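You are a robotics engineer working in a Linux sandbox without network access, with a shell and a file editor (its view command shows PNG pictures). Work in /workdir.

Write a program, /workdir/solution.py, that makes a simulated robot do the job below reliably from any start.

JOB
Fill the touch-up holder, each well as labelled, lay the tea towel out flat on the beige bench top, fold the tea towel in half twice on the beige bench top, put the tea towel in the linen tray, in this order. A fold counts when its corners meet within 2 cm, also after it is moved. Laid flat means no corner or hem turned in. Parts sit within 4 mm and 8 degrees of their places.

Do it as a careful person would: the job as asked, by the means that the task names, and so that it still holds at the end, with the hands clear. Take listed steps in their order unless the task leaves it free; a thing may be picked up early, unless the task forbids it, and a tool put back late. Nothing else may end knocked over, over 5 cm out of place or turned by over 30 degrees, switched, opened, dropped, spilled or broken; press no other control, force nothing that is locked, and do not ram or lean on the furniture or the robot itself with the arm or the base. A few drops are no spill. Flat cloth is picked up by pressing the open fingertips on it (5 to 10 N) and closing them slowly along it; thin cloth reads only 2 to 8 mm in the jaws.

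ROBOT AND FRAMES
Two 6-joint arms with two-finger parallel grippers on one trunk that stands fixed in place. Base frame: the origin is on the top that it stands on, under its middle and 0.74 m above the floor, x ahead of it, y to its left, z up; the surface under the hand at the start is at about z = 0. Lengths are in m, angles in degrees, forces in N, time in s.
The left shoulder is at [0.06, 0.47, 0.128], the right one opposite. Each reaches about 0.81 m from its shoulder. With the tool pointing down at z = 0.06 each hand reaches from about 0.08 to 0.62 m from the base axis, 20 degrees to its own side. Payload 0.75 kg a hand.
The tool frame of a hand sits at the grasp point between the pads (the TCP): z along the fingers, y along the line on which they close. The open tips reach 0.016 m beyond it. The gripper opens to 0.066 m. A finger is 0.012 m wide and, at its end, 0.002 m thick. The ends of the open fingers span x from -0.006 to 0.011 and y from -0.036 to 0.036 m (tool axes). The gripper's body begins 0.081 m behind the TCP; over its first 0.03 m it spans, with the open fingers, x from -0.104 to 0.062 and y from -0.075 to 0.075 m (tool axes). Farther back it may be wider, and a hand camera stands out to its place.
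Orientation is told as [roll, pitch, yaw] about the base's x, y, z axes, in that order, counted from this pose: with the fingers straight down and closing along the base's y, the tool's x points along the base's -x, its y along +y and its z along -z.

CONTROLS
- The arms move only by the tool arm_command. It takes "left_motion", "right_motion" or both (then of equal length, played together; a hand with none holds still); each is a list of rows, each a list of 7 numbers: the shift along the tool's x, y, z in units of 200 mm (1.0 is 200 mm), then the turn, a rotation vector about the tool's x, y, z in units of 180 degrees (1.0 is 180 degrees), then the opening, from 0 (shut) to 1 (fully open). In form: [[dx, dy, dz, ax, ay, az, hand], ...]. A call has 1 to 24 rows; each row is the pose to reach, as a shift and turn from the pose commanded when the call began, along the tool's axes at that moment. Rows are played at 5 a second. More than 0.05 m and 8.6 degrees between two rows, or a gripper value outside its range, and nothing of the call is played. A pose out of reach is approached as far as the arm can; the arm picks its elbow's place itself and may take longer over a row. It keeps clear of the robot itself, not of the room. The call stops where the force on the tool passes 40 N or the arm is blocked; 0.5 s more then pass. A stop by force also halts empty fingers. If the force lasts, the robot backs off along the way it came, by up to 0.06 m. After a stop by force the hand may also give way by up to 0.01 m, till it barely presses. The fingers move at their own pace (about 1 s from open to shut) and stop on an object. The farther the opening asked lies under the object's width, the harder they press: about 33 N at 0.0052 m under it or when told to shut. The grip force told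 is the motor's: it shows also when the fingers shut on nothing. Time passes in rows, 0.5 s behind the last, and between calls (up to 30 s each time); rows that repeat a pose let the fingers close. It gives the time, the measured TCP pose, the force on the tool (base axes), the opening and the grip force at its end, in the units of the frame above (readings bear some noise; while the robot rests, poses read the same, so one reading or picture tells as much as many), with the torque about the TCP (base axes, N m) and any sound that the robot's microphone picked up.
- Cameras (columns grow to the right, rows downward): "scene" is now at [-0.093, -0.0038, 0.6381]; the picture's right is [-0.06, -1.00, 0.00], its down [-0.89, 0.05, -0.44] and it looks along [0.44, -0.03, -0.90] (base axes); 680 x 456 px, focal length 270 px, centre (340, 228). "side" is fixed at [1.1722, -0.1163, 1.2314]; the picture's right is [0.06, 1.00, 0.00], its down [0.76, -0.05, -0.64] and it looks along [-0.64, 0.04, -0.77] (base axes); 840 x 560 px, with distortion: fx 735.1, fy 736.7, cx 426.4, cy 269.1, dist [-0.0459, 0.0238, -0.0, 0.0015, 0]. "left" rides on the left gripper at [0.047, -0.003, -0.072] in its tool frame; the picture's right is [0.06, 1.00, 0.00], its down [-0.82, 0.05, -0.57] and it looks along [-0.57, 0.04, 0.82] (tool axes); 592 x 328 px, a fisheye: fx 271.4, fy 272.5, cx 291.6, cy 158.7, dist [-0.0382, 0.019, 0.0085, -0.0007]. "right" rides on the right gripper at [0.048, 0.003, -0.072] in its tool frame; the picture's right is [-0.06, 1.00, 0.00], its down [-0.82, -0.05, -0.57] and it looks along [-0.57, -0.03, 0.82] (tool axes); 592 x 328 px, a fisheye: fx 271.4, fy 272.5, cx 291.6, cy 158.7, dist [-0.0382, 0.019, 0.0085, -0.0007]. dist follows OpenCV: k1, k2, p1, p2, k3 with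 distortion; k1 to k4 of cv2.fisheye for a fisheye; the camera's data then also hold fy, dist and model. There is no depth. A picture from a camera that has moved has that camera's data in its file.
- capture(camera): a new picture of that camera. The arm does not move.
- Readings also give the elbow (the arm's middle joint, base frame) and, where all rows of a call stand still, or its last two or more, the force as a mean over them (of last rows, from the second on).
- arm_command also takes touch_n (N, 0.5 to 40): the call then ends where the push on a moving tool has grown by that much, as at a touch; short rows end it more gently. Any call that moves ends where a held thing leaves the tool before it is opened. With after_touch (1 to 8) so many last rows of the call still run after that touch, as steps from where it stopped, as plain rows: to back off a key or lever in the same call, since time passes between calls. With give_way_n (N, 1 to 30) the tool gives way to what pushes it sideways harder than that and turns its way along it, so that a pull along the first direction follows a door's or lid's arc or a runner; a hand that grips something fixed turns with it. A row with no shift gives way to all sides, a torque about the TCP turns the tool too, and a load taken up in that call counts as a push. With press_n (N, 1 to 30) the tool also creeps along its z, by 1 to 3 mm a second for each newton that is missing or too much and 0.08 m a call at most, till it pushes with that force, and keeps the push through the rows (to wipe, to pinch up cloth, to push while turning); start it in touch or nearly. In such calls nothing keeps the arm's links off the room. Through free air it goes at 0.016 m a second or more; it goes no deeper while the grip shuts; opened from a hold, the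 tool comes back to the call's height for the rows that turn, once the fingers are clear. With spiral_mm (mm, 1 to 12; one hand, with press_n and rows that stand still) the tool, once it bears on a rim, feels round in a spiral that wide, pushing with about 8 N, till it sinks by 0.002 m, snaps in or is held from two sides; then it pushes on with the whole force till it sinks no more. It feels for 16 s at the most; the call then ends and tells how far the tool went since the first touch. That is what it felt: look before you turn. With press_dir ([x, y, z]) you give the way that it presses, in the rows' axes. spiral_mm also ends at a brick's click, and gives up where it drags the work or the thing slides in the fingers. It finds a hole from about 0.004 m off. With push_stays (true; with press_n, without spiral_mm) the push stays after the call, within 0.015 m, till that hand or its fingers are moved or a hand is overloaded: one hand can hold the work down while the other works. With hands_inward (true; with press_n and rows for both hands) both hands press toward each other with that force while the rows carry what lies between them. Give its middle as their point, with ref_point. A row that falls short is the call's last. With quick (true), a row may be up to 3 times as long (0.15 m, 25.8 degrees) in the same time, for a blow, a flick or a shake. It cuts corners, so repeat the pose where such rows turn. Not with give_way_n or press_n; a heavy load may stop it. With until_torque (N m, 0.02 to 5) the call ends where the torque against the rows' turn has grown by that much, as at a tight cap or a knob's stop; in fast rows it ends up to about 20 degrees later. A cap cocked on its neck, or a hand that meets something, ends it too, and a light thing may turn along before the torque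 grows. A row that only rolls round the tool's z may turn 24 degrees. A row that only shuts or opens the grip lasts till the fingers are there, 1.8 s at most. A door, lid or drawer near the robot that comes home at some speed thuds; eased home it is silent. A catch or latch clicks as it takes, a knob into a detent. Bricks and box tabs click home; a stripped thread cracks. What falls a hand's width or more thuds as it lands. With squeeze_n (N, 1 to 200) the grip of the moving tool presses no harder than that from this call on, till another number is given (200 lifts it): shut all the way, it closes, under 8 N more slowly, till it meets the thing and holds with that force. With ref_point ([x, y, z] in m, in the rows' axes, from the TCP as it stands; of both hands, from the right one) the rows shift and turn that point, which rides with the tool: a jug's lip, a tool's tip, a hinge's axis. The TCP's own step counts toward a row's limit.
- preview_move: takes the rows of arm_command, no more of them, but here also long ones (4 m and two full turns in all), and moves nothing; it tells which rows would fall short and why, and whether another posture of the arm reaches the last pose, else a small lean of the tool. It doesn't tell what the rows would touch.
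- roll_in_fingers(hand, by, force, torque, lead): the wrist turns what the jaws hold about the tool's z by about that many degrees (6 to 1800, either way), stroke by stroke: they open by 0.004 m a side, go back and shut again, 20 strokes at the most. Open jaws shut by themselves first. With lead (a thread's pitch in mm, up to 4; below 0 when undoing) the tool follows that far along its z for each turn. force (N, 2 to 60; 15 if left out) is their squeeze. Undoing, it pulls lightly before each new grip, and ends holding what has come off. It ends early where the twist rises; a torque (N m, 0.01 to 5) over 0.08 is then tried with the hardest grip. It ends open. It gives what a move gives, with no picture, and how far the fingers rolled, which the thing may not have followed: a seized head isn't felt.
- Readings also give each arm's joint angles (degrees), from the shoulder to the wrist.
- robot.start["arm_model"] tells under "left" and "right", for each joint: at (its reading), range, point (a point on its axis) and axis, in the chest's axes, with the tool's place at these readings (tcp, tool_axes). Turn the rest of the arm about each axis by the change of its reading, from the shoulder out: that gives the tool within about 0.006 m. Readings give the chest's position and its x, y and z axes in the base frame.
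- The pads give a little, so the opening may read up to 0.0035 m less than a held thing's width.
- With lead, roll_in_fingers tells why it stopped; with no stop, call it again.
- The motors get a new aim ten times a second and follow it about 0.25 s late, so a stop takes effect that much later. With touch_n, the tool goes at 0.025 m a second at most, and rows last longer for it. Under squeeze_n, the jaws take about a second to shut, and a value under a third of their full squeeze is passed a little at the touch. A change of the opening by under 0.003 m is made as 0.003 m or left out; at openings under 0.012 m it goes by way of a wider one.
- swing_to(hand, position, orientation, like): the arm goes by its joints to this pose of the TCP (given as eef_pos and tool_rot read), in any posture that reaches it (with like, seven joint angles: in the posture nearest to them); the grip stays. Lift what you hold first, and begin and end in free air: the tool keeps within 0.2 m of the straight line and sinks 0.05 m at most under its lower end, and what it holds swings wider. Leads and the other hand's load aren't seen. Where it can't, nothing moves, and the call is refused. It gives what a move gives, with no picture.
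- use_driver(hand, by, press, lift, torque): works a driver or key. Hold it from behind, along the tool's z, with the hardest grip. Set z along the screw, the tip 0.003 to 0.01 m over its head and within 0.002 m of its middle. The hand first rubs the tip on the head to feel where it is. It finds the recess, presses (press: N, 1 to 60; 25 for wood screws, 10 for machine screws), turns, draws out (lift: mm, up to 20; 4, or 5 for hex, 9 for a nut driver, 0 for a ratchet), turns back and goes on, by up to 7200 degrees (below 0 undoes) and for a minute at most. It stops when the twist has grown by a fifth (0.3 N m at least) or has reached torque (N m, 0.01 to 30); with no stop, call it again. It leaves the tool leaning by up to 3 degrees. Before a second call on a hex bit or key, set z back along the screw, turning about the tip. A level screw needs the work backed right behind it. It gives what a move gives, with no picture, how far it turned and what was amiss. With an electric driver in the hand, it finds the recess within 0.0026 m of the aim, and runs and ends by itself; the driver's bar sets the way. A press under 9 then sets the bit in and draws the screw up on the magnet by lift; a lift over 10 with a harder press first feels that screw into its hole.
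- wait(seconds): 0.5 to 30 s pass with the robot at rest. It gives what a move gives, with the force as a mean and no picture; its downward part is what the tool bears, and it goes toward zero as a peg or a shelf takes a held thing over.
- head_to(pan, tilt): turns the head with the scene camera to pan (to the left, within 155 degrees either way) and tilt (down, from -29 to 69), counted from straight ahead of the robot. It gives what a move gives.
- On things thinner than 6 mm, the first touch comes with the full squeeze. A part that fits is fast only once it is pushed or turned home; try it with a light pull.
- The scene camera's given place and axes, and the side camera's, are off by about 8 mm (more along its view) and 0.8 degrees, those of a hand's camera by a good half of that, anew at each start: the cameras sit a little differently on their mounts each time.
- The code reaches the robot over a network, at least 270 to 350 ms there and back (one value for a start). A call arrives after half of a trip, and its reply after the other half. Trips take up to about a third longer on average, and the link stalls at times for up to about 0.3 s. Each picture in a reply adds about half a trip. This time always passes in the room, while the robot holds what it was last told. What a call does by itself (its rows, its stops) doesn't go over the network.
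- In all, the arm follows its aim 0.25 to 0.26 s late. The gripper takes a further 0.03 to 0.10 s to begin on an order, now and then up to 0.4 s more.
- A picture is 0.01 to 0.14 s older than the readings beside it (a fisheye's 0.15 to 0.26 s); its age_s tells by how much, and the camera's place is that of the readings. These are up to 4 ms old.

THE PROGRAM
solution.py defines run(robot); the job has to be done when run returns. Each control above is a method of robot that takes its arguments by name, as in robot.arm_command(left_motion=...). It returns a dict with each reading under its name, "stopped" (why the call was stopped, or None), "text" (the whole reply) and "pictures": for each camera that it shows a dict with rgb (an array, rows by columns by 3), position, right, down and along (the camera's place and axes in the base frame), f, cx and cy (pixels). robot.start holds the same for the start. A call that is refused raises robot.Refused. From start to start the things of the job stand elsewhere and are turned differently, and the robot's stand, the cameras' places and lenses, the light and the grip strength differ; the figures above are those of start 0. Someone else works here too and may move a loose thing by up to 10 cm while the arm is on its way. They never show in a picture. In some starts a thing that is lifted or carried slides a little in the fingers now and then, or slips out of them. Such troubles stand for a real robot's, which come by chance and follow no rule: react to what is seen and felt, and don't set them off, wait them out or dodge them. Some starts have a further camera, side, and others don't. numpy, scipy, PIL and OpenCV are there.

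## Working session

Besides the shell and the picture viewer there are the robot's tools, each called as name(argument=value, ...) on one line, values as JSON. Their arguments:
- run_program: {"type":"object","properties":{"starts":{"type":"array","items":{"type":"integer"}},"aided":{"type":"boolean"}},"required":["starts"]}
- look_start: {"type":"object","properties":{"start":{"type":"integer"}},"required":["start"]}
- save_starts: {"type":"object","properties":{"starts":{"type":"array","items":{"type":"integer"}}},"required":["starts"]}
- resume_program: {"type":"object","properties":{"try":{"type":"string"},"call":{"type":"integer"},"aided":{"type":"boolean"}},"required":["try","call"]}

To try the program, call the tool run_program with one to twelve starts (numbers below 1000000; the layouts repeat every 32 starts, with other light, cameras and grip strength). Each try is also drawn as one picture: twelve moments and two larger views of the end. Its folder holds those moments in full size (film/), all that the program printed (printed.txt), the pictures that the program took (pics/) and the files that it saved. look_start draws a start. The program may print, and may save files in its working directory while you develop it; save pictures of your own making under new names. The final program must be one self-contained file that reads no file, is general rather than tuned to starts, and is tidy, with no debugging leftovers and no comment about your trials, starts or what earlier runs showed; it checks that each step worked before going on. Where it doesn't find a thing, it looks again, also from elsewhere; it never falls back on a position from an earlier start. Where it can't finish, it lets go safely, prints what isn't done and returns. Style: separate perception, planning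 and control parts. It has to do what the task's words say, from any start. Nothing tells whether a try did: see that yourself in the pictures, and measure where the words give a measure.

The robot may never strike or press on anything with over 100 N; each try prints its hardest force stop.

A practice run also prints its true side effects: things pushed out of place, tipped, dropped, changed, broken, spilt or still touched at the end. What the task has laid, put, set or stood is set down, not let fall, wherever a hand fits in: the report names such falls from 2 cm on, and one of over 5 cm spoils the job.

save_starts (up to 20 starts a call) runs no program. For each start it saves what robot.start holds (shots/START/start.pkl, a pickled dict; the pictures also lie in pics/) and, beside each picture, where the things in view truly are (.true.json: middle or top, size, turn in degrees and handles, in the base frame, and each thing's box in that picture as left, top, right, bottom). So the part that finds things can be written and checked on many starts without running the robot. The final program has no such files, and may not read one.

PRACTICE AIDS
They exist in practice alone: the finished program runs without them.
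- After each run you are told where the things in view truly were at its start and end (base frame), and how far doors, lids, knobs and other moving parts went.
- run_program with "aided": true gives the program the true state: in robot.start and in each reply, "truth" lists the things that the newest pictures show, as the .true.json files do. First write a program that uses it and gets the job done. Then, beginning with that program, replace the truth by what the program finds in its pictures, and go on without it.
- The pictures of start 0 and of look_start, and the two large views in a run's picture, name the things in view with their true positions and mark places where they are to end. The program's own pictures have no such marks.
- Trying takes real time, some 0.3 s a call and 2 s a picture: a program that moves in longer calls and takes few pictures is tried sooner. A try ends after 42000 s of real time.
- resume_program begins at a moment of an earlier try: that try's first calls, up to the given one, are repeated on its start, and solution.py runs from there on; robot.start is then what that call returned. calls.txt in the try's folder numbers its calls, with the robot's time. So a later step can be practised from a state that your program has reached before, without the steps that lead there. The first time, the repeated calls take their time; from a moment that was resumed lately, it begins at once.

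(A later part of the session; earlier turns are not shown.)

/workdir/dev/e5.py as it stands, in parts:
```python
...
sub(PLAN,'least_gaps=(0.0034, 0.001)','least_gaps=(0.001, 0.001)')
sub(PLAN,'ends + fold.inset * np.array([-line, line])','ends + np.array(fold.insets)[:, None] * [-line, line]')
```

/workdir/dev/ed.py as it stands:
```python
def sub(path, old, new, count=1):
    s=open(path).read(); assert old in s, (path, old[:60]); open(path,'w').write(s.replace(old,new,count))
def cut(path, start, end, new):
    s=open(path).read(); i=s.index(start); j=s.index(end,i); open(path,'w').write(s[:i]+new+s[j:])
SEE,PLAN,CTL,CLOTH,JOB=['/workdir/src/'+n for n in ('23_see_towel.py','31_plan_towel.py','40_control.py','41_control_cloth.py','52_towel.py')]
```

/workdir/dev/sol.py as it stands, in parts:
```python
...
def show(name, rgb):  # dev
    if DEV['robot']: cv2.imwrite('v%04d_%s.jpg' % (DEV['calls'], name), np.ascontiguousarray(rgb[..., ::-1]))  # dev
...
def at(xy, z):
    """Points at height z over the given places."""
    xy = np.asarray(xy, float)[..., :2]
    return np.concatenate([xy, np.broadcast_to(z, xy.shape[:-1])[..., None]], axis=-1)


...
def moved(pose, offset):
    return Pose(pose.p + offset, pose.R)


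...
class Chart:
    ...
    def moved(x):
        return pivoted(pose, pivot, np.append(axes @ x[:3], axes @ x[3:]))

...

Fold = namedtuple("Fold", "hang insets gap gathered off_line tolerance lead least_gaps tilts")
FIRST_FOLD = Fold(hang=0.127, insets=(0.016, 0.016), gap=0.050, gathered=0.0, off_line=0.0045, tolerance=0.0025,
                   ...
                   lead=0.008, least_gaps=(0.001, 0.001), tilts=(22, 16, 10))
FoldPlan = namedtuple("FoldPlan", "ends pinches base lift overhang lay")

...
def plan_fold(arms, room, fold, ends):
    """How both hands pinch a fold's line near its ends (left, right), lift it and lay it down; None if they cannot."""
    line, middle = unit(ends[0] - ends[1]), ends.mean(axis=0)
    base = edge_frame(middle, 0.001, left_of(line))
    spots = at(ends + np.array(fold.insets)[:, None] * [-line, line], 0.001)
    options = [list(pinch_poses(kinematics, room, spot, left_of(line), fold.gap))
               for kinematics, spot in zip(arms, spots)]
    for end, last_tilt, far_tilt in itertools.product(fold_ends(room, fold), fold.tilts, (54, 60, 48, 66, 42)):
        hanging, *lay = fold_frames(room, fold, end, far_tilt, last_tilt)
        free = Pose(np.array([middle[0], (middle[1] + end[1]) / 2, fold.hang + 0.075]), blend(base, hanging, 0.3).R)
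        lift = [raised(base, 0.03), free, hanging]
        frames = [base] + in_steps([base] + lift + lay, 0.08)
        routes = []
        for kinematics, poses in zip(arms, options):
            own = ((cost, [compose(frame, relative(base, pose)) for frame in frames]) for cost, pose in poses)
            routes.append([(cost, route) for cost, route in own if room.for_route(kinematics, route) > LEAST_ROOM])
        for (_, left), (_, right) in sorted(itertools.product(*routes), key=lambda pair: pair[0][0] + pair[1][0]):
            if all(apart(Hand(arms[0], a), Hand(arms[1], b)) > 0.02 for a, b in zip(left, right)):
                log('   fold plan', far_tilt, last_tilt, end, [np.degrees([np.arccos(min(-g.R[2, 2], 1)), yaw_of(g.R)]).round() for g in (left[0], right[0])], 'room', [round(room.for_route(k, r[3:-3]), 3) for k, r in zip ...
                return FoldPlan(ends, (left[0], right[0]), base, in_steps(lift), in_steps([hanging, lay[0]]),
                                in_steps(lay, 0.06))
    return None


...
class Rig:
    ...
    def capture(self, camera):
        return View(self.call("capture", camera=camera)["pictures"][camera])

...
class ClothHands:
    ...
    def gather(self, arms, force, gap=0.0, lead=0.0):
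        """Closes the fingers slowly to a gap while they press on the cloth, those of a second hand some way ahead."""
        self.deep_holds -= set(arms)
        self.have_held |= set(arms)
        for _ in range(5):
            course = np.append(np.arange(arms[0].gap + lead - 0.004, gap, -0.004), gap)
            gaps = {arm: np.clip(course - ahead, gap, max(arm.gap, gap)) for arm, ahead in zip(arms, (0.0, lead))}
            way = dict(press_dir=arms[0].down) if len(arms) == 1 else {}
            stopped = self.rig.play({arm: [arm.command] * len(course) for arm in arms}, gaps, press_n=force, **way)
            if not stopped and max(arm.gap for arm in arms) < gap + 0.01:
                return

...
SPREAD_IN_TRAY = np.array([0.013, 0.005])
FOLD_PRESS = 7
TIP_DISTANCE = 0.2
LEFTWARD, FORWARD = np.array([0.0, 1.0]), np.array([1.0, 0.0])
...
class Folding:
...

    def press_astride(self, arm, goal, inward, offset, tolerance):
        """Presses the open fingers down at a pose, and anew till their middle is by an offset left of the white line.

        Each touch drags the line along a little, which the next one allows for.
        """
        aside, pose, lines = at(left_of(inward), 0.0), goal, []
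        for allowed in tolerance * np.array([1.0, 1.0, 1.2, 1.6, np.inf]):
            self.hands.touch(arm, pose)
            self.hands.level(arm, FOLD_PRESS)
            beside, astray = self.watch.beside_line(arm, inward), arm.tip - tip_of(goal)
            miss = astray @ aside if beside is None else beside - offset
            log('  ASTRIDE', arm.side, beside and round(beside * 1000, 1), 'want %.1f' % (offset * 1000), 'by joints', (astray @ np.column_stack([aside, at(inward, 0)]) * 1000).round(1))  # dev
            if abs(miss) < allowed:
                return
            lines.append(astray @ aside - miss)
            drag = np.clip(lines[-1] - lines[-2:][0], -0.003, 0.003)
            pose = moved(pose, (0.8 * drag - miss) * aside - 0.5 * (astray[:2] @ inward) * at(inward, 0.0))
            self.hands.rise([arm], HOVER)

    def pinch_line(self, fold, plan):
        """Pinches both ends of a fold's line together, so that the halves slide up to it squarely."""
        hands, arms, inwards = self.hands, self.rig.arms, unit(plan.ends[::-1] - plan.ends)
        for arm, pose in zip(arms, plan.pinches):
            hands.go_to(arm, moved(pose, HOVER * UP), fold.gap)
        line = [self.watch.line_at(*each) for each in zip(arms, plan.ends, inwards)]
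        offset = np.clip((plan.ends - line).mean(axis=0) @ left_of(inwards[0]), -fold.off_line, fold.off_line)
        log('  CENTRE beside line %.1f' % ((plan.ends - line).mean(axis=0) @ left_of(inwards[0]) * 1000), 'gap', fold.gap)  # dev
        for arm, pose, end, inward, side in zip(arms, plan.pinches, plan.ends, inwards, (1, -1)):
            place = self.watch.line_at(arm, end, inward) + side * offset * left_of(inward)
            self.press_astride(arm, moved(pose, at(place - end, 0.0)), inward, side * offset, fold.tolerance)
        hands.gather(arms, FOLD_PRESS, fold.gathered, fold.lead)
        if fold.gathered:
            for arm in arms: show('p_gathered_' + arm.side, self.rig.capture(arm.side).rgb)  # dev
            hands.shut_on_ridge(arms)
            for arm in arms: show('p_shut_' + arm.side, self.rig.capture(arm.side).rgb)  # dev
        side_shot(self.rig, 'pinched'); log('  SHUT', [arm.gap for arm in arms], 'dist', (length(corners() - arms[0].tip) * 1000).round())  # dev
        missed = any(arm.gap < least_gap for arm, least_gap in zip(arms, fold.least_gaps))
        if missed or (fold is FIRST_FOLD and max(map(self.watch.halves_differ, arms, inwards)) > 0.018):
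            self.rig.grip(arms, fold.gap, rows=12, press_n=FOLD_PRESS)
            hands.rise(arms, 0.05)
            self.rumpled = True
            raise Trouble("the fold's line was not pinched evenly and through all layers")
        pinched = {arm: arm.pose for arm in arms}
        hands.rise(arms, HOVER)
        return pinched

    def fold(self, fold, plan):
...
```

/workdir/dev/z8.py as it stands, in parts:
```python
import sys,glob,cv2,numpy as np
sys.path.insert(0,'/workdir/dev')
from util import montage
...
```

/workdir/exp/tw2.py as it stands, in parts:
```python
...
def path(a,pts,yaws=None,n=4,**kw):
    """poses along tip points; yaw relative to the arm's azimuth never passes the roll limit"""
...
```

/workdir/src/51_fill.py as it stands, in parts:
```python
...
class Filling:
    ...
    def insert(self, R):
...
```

View /workdir/tmp/a.png

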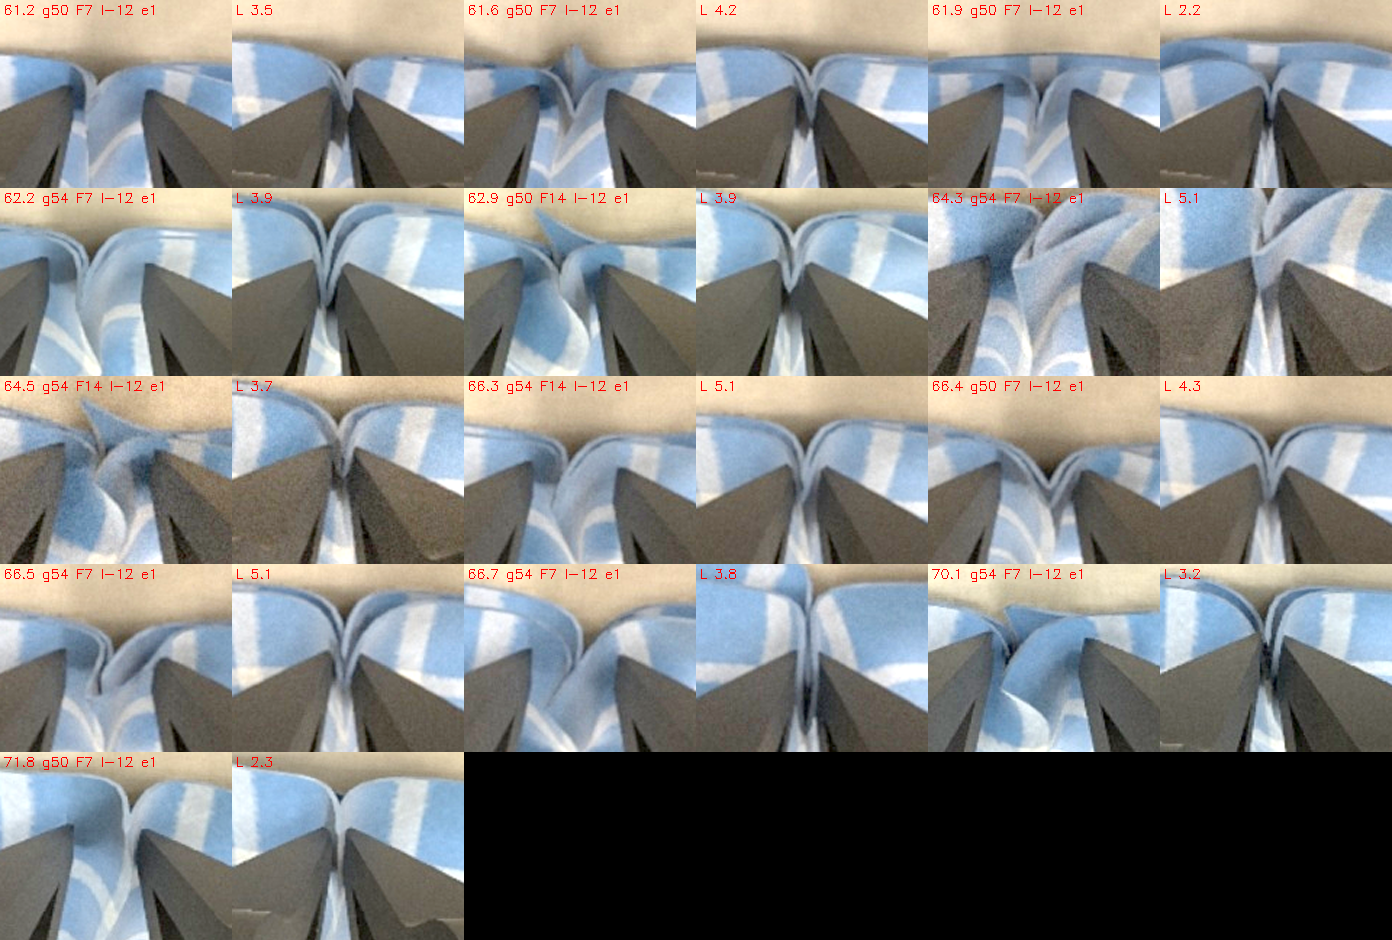

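```bash
cd /workdir && python3 - <<'EOF'
import sys; sys.path.insert(0,'/workdir/dev')
from ed import *
cut(PLAN,'Fold = namedtuple("Fold"','FoldPlan = namedtuple','''Fold = namedtuple("Fold", "hang inset gap gathered press lead off_line tolerance least_gaps tilts")
FIRST_FOLD = Fold(hang=0.127, inset=0.016, gap=0.050, gathered=0.0, press=7, lead=0.0, off_line=0.0045,
                  tolerance=0.0025, least_gaps=(0.001, 0.001), tilts=(45,))
SECOND_FOLD = Fold(hang=0.197, inset=0.0115, gap=0.054, gathered=0.022, press=9, lead=0.012, off_line=0.003,
                   tolerance=0.003, least_gaps=(0.0029, 0.001), tilts=(22, 16, 10))
''')
sub(PLAN,"np.array(fold.insets)[:, None] * [-line, line]","fold.inset * np.array([-line, line])")
sub(CLOTH,"those of a second hand some way ahead","those of a second hand some way behind")
sub(CLOTH,"zip(arms, (0.0, lead))","zip(arms, (lead, 0.0))")
sub(CLOTH,"np.arange(arms[0].gap + lead - 0.004, gap, -0.004)","np.arange(arms[-1].gap + lead - 0.004, gap, -0.004)")
sub(JOB,"FOLD_PRESS = 7\n","")
sub(JOB,"def press_astride(self, arm, goal, inward, offset, tolerance):","def press_astride(self, fold, arm, goal, inward, offset):")
sub(JOB,"for allowed in tolerance * np","for allowed in fold.tolerance * np")
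sub(JOB,"self.press_astride(arm, moved(pose, at(place - end, 0.0)), inward, side * offset, fold.tolerance)","self.press_astride(fold, arm, moved(pose, at(place - end, 0.0)), inward, side * offset)")
sub(JOB,"FOLD_PRESS","fold.press",9)
sub(JOB,"            for arm in arms: show('p_gathered_' + arm.side, self.rig.capture(arm.side).rgb)  # dev\n","")
EOF
cat src/51_fill.py
```

```text
# ======================================================================================
# The job: filling the holder
# ======================================================================================

class Stock:
    """What is known of where the holder and the containers are."""

    def __init__(self, arms, holder, bench):
        self.arms, self.holder, self.bench = arms, holder, bench
        self.loose, self.seated, self.astray = {}, set(), set()

    def missing(self):
        return [kind for kind in KINDS if kind not in self.seated and kind not in self.loose]

    def seat(self, kind):
        return seat_in(self.holder, kind)

    def obstacles(self, without=None):
        containers = {**self.loose, **{kind: self.seat(kind) for kind in self.seated}}
        containers.pop(without, None)
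        return Obstacles(self.arms, self.holder, containers)

    def on_holder(self, points):
        return (np.abs((points[..., :2] - self.holder.p[:2]) @ self.holder.R[:2, :2]) < HOLDER_HALF).all(axis=-1)

    def near_free_well(self, points):
        wells = np.array([self.seat(kind).p[:2] for kind in KINDS if kind not in self.seated])
        return length(points[..., None, :2] - wells).min(axis=-1) < 0.02

    def in_own_well(self, kind):
        return length(self.loose[kind].p - self.seat(kind).p) < 0.006

    def on_bench(self, points):
        xy = points[..., :2]
        off_robot = (length(xy) > 0.06) & (length(xy - self.arms[0].shoulder[:2]) > 0.10)
        return ~self.on_holder(xy) & off_robot & ((xy < self.bench) & (xy > [-0.09, -0.26])).all(axis=-1)

    def hide_seated(self, view):
        block(view, [part for kind in self.seated for part in container_parts(kind, self.seat(kind))])

    def find(self, view, centre=np.zeros(2), reach=1.0):
        """The containers that a view shows within reach of a place; those gone astray may lie anywhere."""
        def within(area):
            return lambda points: area(points) & (length(points[..., :2] - centre[:2]) < reach)

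        self.hide_seated(view)
        candidates = []
        for kind in set(KINDS) - self.seated:
            candidates += container_candidates(view, kind, within(self.on_bench), 0.0, kind in self.astray)
            if kind in self.astray:
                candidates += container_candidates(view, kind, within(self.on_holder), HOLDER_TOP, True)
                candidates += container_candidates(view, kind, within(self.near_free_well), WELL_FLOOR, False)
        return best_candidates(candidates)

    def survey(self, view):
        """Starts afresh from a picture of the head camera."""
        seen = holder_in_overview(view, self.seated) or self.holder
        if length(seen.p - self.holder.p) > 0.003 or length(turn_between(seen.R, self.holder.R)) > 0.04:
            self.holder = seen
        found = self.find(view)
        for kind, (pose, score) in found.items(): log('survey', kind.name, pose.p, '%.2f' % score, 'stands' if stands(pose) else np.degrees(heading(pose.R[:, 2])))  # dev
        self.loose = {kind: pose for kind, (pose, score) in found.items() if score > 0.35}

    def update_near(self, view, point):
        """Notes the containers that a hand camera shows near a point; returns their kinds."""
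        noted = set()
        for kind, (pose, score) in self.find(view, point, 0.14).items():
            as_known = kind in self.loose and length(middle_of(kind, pose) - middle_of(kind, self.loose[kind])) < 0.015
            vacant = all(length(pose.p - other.p) > 0.025 for other in self.loose.values())
            if as_known or (vacant and score > 0.45):
                fit = refine_resting(view, kind, pose)
                log('  near', kind.name, fit.pose.p, '%.2f %.2f' % (score, fit.share), as_known, 'stands' if stands(pose) else np.degrees(heading(fit.pose.R[:, 2])))  # dev
                if fit.share > (0.4 if as_known else 0.55):
                    self.loose[kind] = right_way_round(view, kind, fit.pose)
                    noted.add(kind)
        return noted

    def track_holder(self, view):
        """Corrects the holder's pose from a hand camera's picture; false if it is not about where it was."""
        self.hide_seated(view)
        camera = camera_against_holder(view, self.holder, [0.002, 0.002, 0.0007, 0.003, 0.003, 0.008],
                                       (5, 3, 2, 1.5), share=0.55)
        show_edges('holder', view)  # dev
        if camera is not None:
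            R = view.pose.R @ camera.R.T
            self.holder = Pose(view.pose.p - R @ camera.p, R)
        return camera is not None


class Filling:
    """Puts the containers into their wells with the left hand."""

    SEARCH_SPOTS = np.array([(0.25, 0.45), (0.45, 0.52), (0.25, 0.28), (0.06, 0.26), (0.10, 0.10), (0.30, 0.08)])
    TRIES = 4
    ROUNDS = 3

    def __init__(self, rig, holder, bench):
        self.rig, self.arm, self.kinematics = rig, rig.left, rig.left.kinematics
        self.stock = Stock([arm.kinematics for arm in rig.arms], holder, bench)
        self.kind = self.held = None

    def run(self):
        for _ in range(self.ROUNDS):
            self.seat_all_found()
            if len(self.stock.seated) == len(KINDS):
                return park(self.rig, self.arm)
        raise Trouble("a container was not found or could not be set in its well")

    def seat_all_found(self):
        failures = dict.fromkeys(KINDS, 0)
        self.look_round()
        while any(failures[kind] < self.TRIES for kind in self.stock.loose):
            kind = self.next_kind(failures)
            try:
                self.handle(kind)
            except Trouble as trouble:
                log('TROUBLE', trouble, DEV.get('truth', {}).get(kind.name))  # dev
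                failures[kind] += 1
                self.stock.astray.add(kind)
                self.empty_hand()
                self.look_round()

    def undone(self):
        return [f"setting the {kind.name} in its well" for kind in KINDS if kind not in self.stock.seated] + TOWEL_STEPS

    def withdraw(self):
        """Sets down what the hand holds and takes it to the side."""
        with contextlib.suppress(Trouble):
            self.empty_hand()
            park(self.rig, self.arm)

    def handle(self, kind):
        """Takes a container to its well or, if it lies, to where it can stand."""
        self.look_at(kind)
        if self.stock.in_own_well(kind):
            del self.stock.loose[kind]
            return self.check_seated(kind)
        standing = stands(self.stock.loose[kind])
        self.take(kind)
        if standing:
            setting = self.carry_to_well()
            self.insert(setting.pose.R)
            self.let_go(setting.gap)
            self.check_seated(kind)
        else:
            self.set_aside()
            raise Trouble(f"the {kind.name} has to be taken anew")

    # Finding and choosing

    def look_round(self):
        """Surveys the bench with the head camera, and with the hand's camera while containers are missing."""
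        park(self.rig, self.arm)
        view = self.rig.overview()
        dump('survey', dict(view=view_state(view), holder=tuple(self.stock.holder), bench=self.stock.bench, truth=DEV.get('truth')))  # dev
        self.stock.survey(view)
        self.stock.astray.update(self.stock.missing())
        for spot in at(self.SEARCH_SPOTS, 0.0):
            if self.stock.missing():
                for pose in calibration_poses(self.kinematics, spot, 1):
                    self.cross_to(pose, gap=FULL_GAP)
                    self.stock.update_near(self.rig.look(self.arm), spot)

    def plan(self, kind):
        obstacles, container = self.stock.obstacles(without=kind), self.stock.loose[kind]
        if stands(container):
            return plan_grasp(self.kinematics, obstacles, kind, container, self.stock.seat(kind))
        return plan_righting(self.kinematics, obstacles, kind, container)

    def next_kind(self, failures):
        """A container that has fallen onto the holder, or else the lowest that the hand has room to take."""
        rooms, loose = {}, self.stock.loose
        for kind in sorted(loose, key=lambda kind: (failures[kind] // 2, loose[kind].p[2] < HOLDER_TOP, kind.height)):
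            if failures[kind] < self.TRIES:
                grasp = self.plan(kind)
                room = grasp.clearance if grasp else -1.0
                if room > (0.007 if loose[kind].p[2] < HOLDER_TOP else -0.003):
                    return kind
                rooms[kind] = room - 0.005 * failures[kind]
        return max(rooms, key=rooms.get)

    # Taking and leaving a container

    def cross_to(self, goal, **options):
        load = container_parts(self.kind, self.held) if self.kind else []
        points = np.vstack([hand_skin(round(max(self.arm.gap, options.get("gap", 0.0)), 3))] + load)
        route = plan_crossing(self.kinematics, self.stock.obstacles(), points, self.arm.pose, goal)
        if self.rig.move(self.arm, *route, rest=1, **options):
            raise Trouble("the arm was stopped on its way")
        self.rig.regain_command(self.arm)

    def look_at(self, kind):
        """Looks at the container from above, and again while it is not where it was thought to be."""
        for _ in range(3):
            grasp, before = self.plan(kind), self.stock.loose[kind]
            if grasp is None:
                raise Trouble(f"the {kind.name} is out of reach")
            self.cross_to(raised(grasp.pose, 0.16), gap=FULL_GAP)
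            if kind not in self.stock.update_near(self.rig.look(self.arm), before.p):
                break
            if length(self.stock.loose[kind].p - before.p) < 0.015:
                return
        raise Trouble(f"the {kind.name} is not where it was")

    def take(self, kind):
        rig, arm, known = self.rig, self.arm, self.stock.loose[kind]
        grasp = self.plan(kind)
        if grasp is None or grasp.clearance < -0.005:
            raise Trouble(f"there is no room to take the {kind.name}")
        log('TAKE', kind.name, grasp.pose.p, 'clearance %.3f' % grasp.clearance, np.degrees(turn_between(FINGERS_DOWN, grasp.pose.R)).round())  # dev
        top = np.vstack(container_parts(kind, known))[:, 2].max()
        over = raised(grasp.pose, top + TIP_LENGTH + 0.014)
        if length(turn_between(arm.aim.R, over.R)) > 0.5:
            self.cross_to(raised(over, 0.16))
        rig.move(arm, raised(over, max(arm.aim.p[2], over.p[2] + 0.025)), gap=grasp.gap)
        rig.move(arm, over, speed=0.1)
        view = rig.look(arm)
        container, score = search_near(view, coloured_like(view, kind), kind, known, 0.005, 0.001)
        container, share, _ = refine_resting(view, kind, container)
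        log('  over', (container.p - known.p) * 1000, '%.2f %.2f' % (score, share)); show_edges('over', view)  # dev
        if score < 0.25:
            raise Trouble(f"the {kind.name} is not where it was")
        goal = compose(container, relative(known, grasp.pose))
        rig.home_in(arm, raised(goal, over.p[2] - 0.008), speed=0.06)
        if not rig.home_in(arm, goal, touch_n=9) and arm.pose.p[2] > goal.p[2] + 0.003:
            rig.home_in(arm, goal, touch_n=9)
        log('  at grasp', (arm.pose.p - goal.p) * 1000)  # dev
        if arm.pose.p[2] > goal.p[2] + 0.008:
            raise Trouble(f"the fingers met something on the way to the {kind.name}")
        rig.grip([arm], 0.0, squeeze_n=200)
        held = relative(arm.pose, container)
        self.check_grip(kind)
        self.kind, self.held = kind, Pose(held.p * [1, 0, 1], held.R)
        del self.stock.loose[kind]
        rig.shift(arm, 0.045 * UP, speed=0.12, rest=1)
        self.look_in_hand()

    def check_grip(self, kind):
        if not -0.005 < self.arm.gap - 2 * kind.radius < 0.003:
            self.kind = None
            raise Trouble(f"the {kind.name} is not in the fingers")

    def look_in_hand(self):
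        """Notes how the container now sits in the fingers; returns the picture."""
        view = self.rig.look(self.arm)
        self.check_grip(self.kind)
        self.held = find_held(view, self.kind, self.arm.pose, self.held) or self.held
        block(view, container_parts(self.kind, compose(self.arm.pose, self.held)))
        return view

    def let_go(self, gap):
        self.rig.grip([self.arm], gap)
        self.kind = None
        self.rig.shift(self.arm, 0.085 * UP, speed=0.1, rest=1)

    def set_aside(self):
        """Leaves the held container on a free part of the bench."""
        setting = plan_setting_aside(self.kinematics, self.stock.obstacles(), self.kind, self.held)
        if setting is None:
            raise Trouble(f"there is no place for the {self.kind.name}")
        goal = setting.pose
        self.cross_to(raised(goal, goal.p[2] + 0.07))
        self.rig.move(self.arm, raised(goal, goal.p[2] + 0.03), speed=0.1)
        self.rig.home_in(self.arm, raised(goal, goal.p[2] - 0.015), touch_n=4)
        self.let_go(setting.gap)

    def empty_hand(self):
        if self.kind is not None and self.arm.gap > 0.01:
            self.set_aside()
        elif self.arm.told_gap == 0:
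            self.let_go(min(self.arm.gap + 0.012, FULL_GAP))
        self.kind = None

    # Setting a container into its well

    def carry_to_well(self):
        """Brings the container over its well; returns the plan for setting it."""
        stock, kind = self.stock, self.kind
        for _ in range(3):
            setting = plan_setting(self.kinematics, stock.obstacles(), kind, self.held, stock.seat(kind).p)
            if setting is None:
                raise Trouble(f"the well of the {kind.name} is out of reach")
            self.cross_to(raised(setting.pose, setting.pose.p[2] + 0.07))
            if stock.track_holder(self.look_in_hand()):
                return setting
            park(self.rig, self.arm)
            stock.survey(self.rig.overview())
            stock.loose.pop(kind, None)
        raise Trouble("the holder is not where it was")

    def hover(self, R, height, shift=0.0):
        """The tool pose that holds the container over its well, its bottom at a height over the holder."""
        return tool_for(self.held, placed(self.stock.holder, at(WELLS[self.kind], HOLDER_TOP + height)) + shift, R)

    def offset(self):
        """Where the container's bottom is from the middle of its well's mouth."""
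        return compose(self.arm.pose, self.held).p - placed(self.stock.holder, at(WELLS[self.kind], HOLDER_TOP))

    def line_up(self, R):
        """Brings the bottom to just over the well, always by the same approach so that the joints trail alike."""
        aside = 0.006 * at(left_of(direction(self.kinematics.azimuth(self.arm.pose.p))), 0.0)
        shift, height = np.zeros(3), 0.012
        for attempt in range(5):
            self.rig.move(self.arm, self.hover(R, 0.05, shift + aside), self.hover(R, 0.025, shift),
                          self.hover(R, height, shift), speed=0.08, rest=1)
            if attempt == 0 and not self.stock.track_holder(self.look_in_hand()):
                raise Trouble("the holder is not where it was")
            offset = self.offset()
            log('  line', (offset * 1000).round(1))  # dev
            if length(offset[:2]) < 0.0008 + 0.0002 * attempt:
                break
            shift, height = shift - 0.7 / (1 + 0.4 * attempt) * (offset - height * UP), 0.007

    def insert(self, R):
        rig, arm = self.rig, self.arm
        depth = HOLDER_TOP - WELL_FLOOR
        for attempt in range(4):
            self.line_up(R)
            rig.shift(arm, -(self.offset()[2] + depth + 0.006) * UP, touch_n=7)
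            log('  down', (self.offset() * 1000).round(1), arm.force)  # dev
            if attempt and self.offset()[2] > -0.0015:
                rig.grip([arm], 0.0, rows=2, press_n=6, spiral_mm=2, press_dir=arm.down)
                log('  spiral', (self.offset() * 1000).round(1), arm.force)  # dev
            for _ in range(2):
                if 0.005 - depth < self.offset()[2] < -0.0015:
                    rig.home_in(arm, self.hover(R, -depth - 0.006), touch_n=12)
                    log('  on down', (self.offset() * 1000).round(1), arm.force)  # dev
            self.check_grip(self.kind)
            if self.offset()[2] < 0.009 - depth:
                return
            rig.shift(arm, 0.06 * UP, speed=0.08)
            rig.regain_command(arm)
        raise Trouble(f"the {self.kind.name} does not go into its well")

    def check_seated(self, kind):
        """Looks whether the container fits the floor of its well better than the holder's top."""
        view, seat = self.rig.look(self.arm), self.stock.seat(kind)
        fit = coloured_like(view, kind)
        inside, on_top = (search_near(view, fit, kind, raised(seat, z), 0.004, 0.001)[1] for z in (seat.p[2], HOLDER_TOP))
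        log('  seated %.2f %.2f' % (inside, on_top))  # dev
        if inside < max(0.25, 0.8 * on_top):
            raise Trouble(f"the {kind.name} is not in its well")
        self.stock.seated.add(kind)
```

```bash
cd /workdir && grep -n -i "swab" runs/098_start63/log.txt | cut -c1-200 | head -20; echo; grep -n -i "cleaner" runs/098_start72/log.txt | cut -c1-200 | head -20
```

```text
57:[43 73] survey swab tube [0.4348 0.1164 0.    ] 0.70 stands
173:[193 323]   near swab tube [0.4353 0.123  0.    ] 0.42 0.37 True stands
174:[193 323] TROUBLE the swab tube is not where it was {'name': 'swab tube', 'centre': [0.474, 0.124, 0.014], 'size': [0.027, 0.027, 0.085], 'yaw': 106.0, 'tilt': 90, 'foot_top_z': [-0.005, 0.032]}
178:[195 326] survey swab tube [0.4303 0.118  0.0135] 0.56 12.0
179:[197 335]   near swab tube [0.565  0.1571 0.0135] 0.70 0.89 False -164.7432814988476
180:[200 344] TROUBLE the swab tube is not where it was {'name': 'swab tube', 'centre': [0.474, 0.124, 0.014], 'size': [0.027, 0.027, 0.085], 'yaw': 106.0, 'tilt': 90, 'foot_top_z': [-0.005, 0.032]}
184:[202 348] survey swab tube [0.4303 0.1179 0.0135] 0.56 12.0
199:[224 386]   near swab tube [0.4666 0.1266 0.0135] 0.69 0.56 False -163.01433009025362
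200:[226 390] TROUBLE the swab tube is not where it was {'name': 'swab tube', 'centre': [0.474, 0.124, 0.014], 'size': [0.027, 0.027, 0.085], 'yaw': 106.0, 'tilt': 90, 'foot_top_z': [-0.005, 0.032]}
203:[228 394] survey swab tube [0.4303 0.118  0.0135] 0.56 12.0
204:[230 400] TROUBLE the swab tube is not where it was {'name': 'swab tube', 'centre': [0.474, 0.124, 0.014], 'size': [0.027, 0.027, 0.085], 'yaw': 106.0, 'tilt': 90, 'foot_top_z': [-0.005, 0.032]}
207:[232 405] survey swab tube [0.4303 0.118  0.0135] 0.56 12.0
210:[234 409] survey swab tube [0.4304 0.1179 0.0135] 0.56 12.0
211:[236 415] TROUBLE the swab tube is not where it was {'name': 'swab tube', 'centre': [0.474, 0.124, 0.014], 'size': [0.027, 0.027, 0.085], 'yaw': 106.0, 'tilt': 90, 'foot_top_z': [-0.005, 0.032]}
214:[238 420] survey swab tube [0.4303 0.118  0.0135] 0.56 12.0
215:[240 426]   near swab tube [0.4656 0.1268 0.0135] 0.69 0.82 False -163.2476692181951
216:[242 430]   near swab tube [0.4769 0.1309 0.0135] 0.77 0.87 True -157.62403001207795
217:[242 430] TAKE swab tube [0.4186 0.1068 0.0219] clearance 0.016 [ 10. -49.  21.]
219:[245 435] TROUBLE the swab tube is not where it was {'name': 'swab tube', 'centre': [0.474, 0.124, 0.014], 'size': [0.027, 0.027, 0.085], 'yaw': 106.0, 'tilt': 90, 'foot_top_z': [-0.005, 0.032]}
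222:[247 439] survey swab tube [0.4303 0.118  0.0135] 0.56 12.0

58:[43 66] survey cleaner bottle [0.2422 0.3238 0.    ] 0.55 stands
156:[169 261]   near cleaner bottle [0.2441 0.323  0.    ] 0.63 0.83 True stands
190:[215 330]   near cleaner bottle [0.2432 0.3234 0.    ] 0.80 0.88 True stands
191:[215 330] TAKE cleaner bottle [0.2455 0.3215 0.063 ] clearance 0.063 [  0.   0. -39.]
194:[223 341]   held cleaner bottle 0.81 40 [ 2.2  0.4 60.7] moved [ 0.9 -0.2  1.4] [ 0.1 -0.4  0. ]
196:[224 345] TROUBLE the arm was stopped on its way {'name': 'cleaner bottle', 'centre': [0.2, 0.268, 0.02], 'size': [0.04, 0.04, 0.105], 'yaw': -67.0, 'tilt': 90, 'foot_top_z': [-0.008, 0.048]}
199:[229 351] survey cleaner bottle [0.246  0.2887 0.02  ] 0.60 -156.00000000000003
200:[231 357] TROUBLE the cleaner bottle is not where it was {'name': 'cleaner bottle', 'centre': [0.2, 0.268, 0.02], 'size': [0.04, 0.04, 0.105], 'yaw': -67.0, 'tilt': 90, 'foot_top_z': [-0.008, 0.04
203:[233 360] survey cleaner bottle [0.246  0.2887 0.02  ] 0.60 -156.00000000000003
204:[235 366] TROUBLE the cleaner bottle is not where it was {'name': 'cleaner bottle', 'centre': [0.2, 0.268, 0.02], 'size': [0.04, 0.04, 0.105], 'yaw': -67.0, 'tilt': 90, 'foot_top_z': [-0.008, 0.04
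207:[237 370] survey cleaner bottle [0.246  0.2887 0.02  ] 0.61 -156.00000000000003
208:[239 375] TROUBLE the cleaner bottle is not where it was {'name': 'cleaner bottle', 'centre': [0.2, 0.268, 0.02], 'size': [0.04, 0.04, 0.105], 'yaw': -67.0, 'tilt': 90, 'foot_top_z': [-0.008, 0.04
211:[241 379] survey cleaner bottle [0.246  0.2887 0.02  ] 0.60 -156.00000000000003
214:[243 382] survey cleaner bottle [0.246  0.2887 0.02  ] 0.61 -156.00000000000003
215:[245 388] TROUBLE the cleaner bottle is not where it was {'name': 'cleaner bottle', 'centre': [0.2, 0.268, 0.02], 'size': [0.04, 0.04, 0.105], 'yaw': -67.0, 'tilt': 90, 'foot_top_z': [-0.008, 0.04
218:[247 392] survey cleaner bottle [0.246  0.2887 0.02  ] 0.61 -156.00000000000003
219:[249 397] TROUBLE the cleaner bottle is not where it was {'name': 'cleaner bottle', 'centre': [0.2, 0.268, 0.02], 'size': [0.04, 0.04, 0.105], 'yaw': -67.0, 'tilt': 90, 'foot_top_z': [-0.008, 0.04
222:[251 401] survey cleaner bottle [0.246  0.2887 0.02  ] 0.60 -156.00000000000003
223:[253 406] TROUBLE the cleaner bottle is not where it was {'name': 'cleaner bottle', 'centre': [0.2, 0.268, 0.02], 'size': [0.04, 0.04, 0.105], 'yaw': -67.0, 'tilt': 90, 'foot_top_z': [-0.008, 0.04
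226:[255 410] survey cleaner bottle [0.246  0.2887 0.02  ] 0.61 -156.00000000000003
```

```bash
cd /workdir && sed -n 186,202p runs/098_start72/log.txt | cut -c1-220; ls runs/098_start72/pics | tail -42 | tr '\n' ' '; echo; grep -n "TAKE\|stopped" runs/098_start63/log.txt | grep -v "as much as was asked" | cut -c1-160; ls runs/098_start63/pics | grep -v json | tr '\n' ' '
```

```text
[208 320]   line [-0.9 -0.3  7.1]
[209 323]    stopped: stopped in row 1 (left hand): the force on the tool changed by as much as was asked; the commanded pose now lies on the row's line, as far along as the tool got
[209 323]   down [ -1.    0.3 -24.9] [-0.1  0.9  0.3]
[212 326]   seated 0.67 0.42
[215 330]   near cleaner bottle [0.2432 0.3234 0.    ] 0.80 0.88 True stands
[215 330] TAKE cleaner bottle [0.2455 0.3215 0.063 ] clearance 0.063 [  0.   0. -39.]
[218 333]   over [-0.3792 -0.002   0.    ] 0.68 0.85
[220 338]   at grasp [-0.0348 -0.3401 -0.5281]
[223 341]   held cleaner bottle 0.81 40 [ 2.2  0.4 60.7] moved [ 0.9 -0.2  1.4] [ 0.1 -0.4  0. ]
[224 345]    stopped: stopped in row 6 (left hand): the held thing left the tool; the commanded pose is now the measured one
[224 345] TROUBLE the arm was stopped on its way {'name': 'cleaner bottle', 'centre': [0.2, 0.268, 0.02], 'size': [0.04, 0.04, 0.105], 'yaw': -67.0, 'tilt': 90, 'foot_top_z': [-0.008, 0.048]}
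[229 351] holder search [0.072 0.426 0.   ] 0.0 0.37005555629730225
[229 351]   holder fit [ 1.9 -3.9 -2.2] [-0.02 -0.03  0.03] fits 9 of 164 hold 2.0
[229 351] survey cleaner bottle [0.246  0.2887 0.02  ] 0.60 -156.00000000000003
[231 357] TROUBLE the cleaner bottle is not where it was {'name': 'cleaner bottle', 'centre': [0.2, 0.268, 0.02], 'size': [0.04, 0.04, 0.105], 'yaw': -67.0, 'tilt': 90, 'foot_top_z': [-0.008, 0.048]}
[233 360] holder search [0.072 0.426 0.   ] 0.0 0.37701907753944397
[233 360]   holder fit [ 0.5 -3.4 -1.9] [-0.01 -0.04 -0.88] fits 7 of 164 hold 1.9
274_scene.json 274_scene.png 276_left.json 276_left.png 278_scene.json 278_scene.png 280_scene.json 280_scene.png 282_left.json 282_left.png 284_scene.json 284_scene.png 286_left.json 286_left.png 288_scene.json 288_scene.png 290_left.json 290_left.png 292_scene.json 292_scene.png 294_left.json 294_left.png 296_scene.json 296_scene.png 298_scene.json 298_scene.png 300_left.json 300_left.png 302_scene.json 302_scene.png 304_left.json 304_left.png 306_scene.json 306_scene.png 308_left.json 308_left.png 310_scene.json 310_scene.png 312_left.json 312_left.png 314_scene.json 314_scene.png 
62:[45 79] TAKE polish jar [0.1984 0.0526 0.047 ] clearance 0.068 [  0.   0. -72.]
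76:[65 113] TAKE grease pot [0.0514 0.0943 0.047 ] clearance 0.012 [  -0.   -0. -161.]
97:[89 155] TAKE sanding paste pot [0.2844 0.2503 0.047 ] clearance 0.019 [  0.   0. -74.]
112:[109 188] TAKE primer pot [0.2087 0.3454 0.047 ] clearance 0.015 [  0.   0. -50.]
127:[129 220] TAKE cavity paint pot [0.2027 0.2771 0.047 ] clearance 0.048 [  0.   0. -53.]
142:[149 250] TAKE thinner bottle [0.2469 0.1884 0.047 ] clearance 0.019 [  0.   0. -56.]
159:[172 289] TAKE brush tube [0.2998 0.16   0.065 ] clearance 0.062 [  0.   0. -52.]
186:[204 353] TAKE cleaner bottle [0.3036 0.4676 0.063 ] clearance 0.068 [ 0.  0. -1.]
217:[242 430] TAKE swab tube [0.4186 0.1068 0.0219] clearance 0.016 [ 10. -49.  21.]
225:[251 450] TAKE swab tube [0.4187 0.1058 0.0219] clearance 0.016 [ 10. -49.  22.]
240:[266 484] TAKE swab tube [0.4188 0.1064 0.0219] clearance 0.016 [ 10. -49.  21.]
000_left.png 000_right.png 000_scene.png 000_side.png 006_scene.png 008_left.png 011_left.png 013_left.png 016_left.png 018_left.png 021_left.png 023_left.png 026_left.png 030_right.png 032_right.png 035_right.png 037_right.png 040_right.png 042_right.png 045_right.png 047_right.png 051_scene.png 053_scene.png 056_left.png 059_left.png 066_left.png 068_left.png 071_left.png 077_left.png 081_left.png 086_left.png 092_left.png 095_left.png 097_left.png 107_left.png 110_left.png 114_left.png 119_left.png 122_left.png 124_left.png 131_left.png 133_left.png 137_left.png 142_left.png 145_left.png 147_left.png 153_left.png 156_left.png 159_left.png 165_left.png 167_left.png 169_left.png 175_left.png 178_left.png 182_left.png 187_left.png 189_left.png 192_left.png 201_left.png 204_left.png 207_left.png 213_left.png 215_left.png 217_left.png 224_left.png 227_left.png 229_scene.png 231_left.png 235_left.png 237_scene.png 239_left.png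 242_left.png 247_left.png 250_left.png 252_left.png 257_left.png 260_left.png 263_left.png 265_scene.png 267_left.png 269_scene.png 271_scene.png 273_left.png 275_scene.png 277_left.png 279_left.png 282_left.png 284_scene.png 286_left.png 288_left.png 291_left.png 293_scene.png 295_left.png 297_scene.png 299_scene.png 301_left.png 303_left.png 306_left.png 308_scene.png 310_left.png 312_scene.png 314_left.png 316_scene.png 318_left.png 320_scene.png 
```

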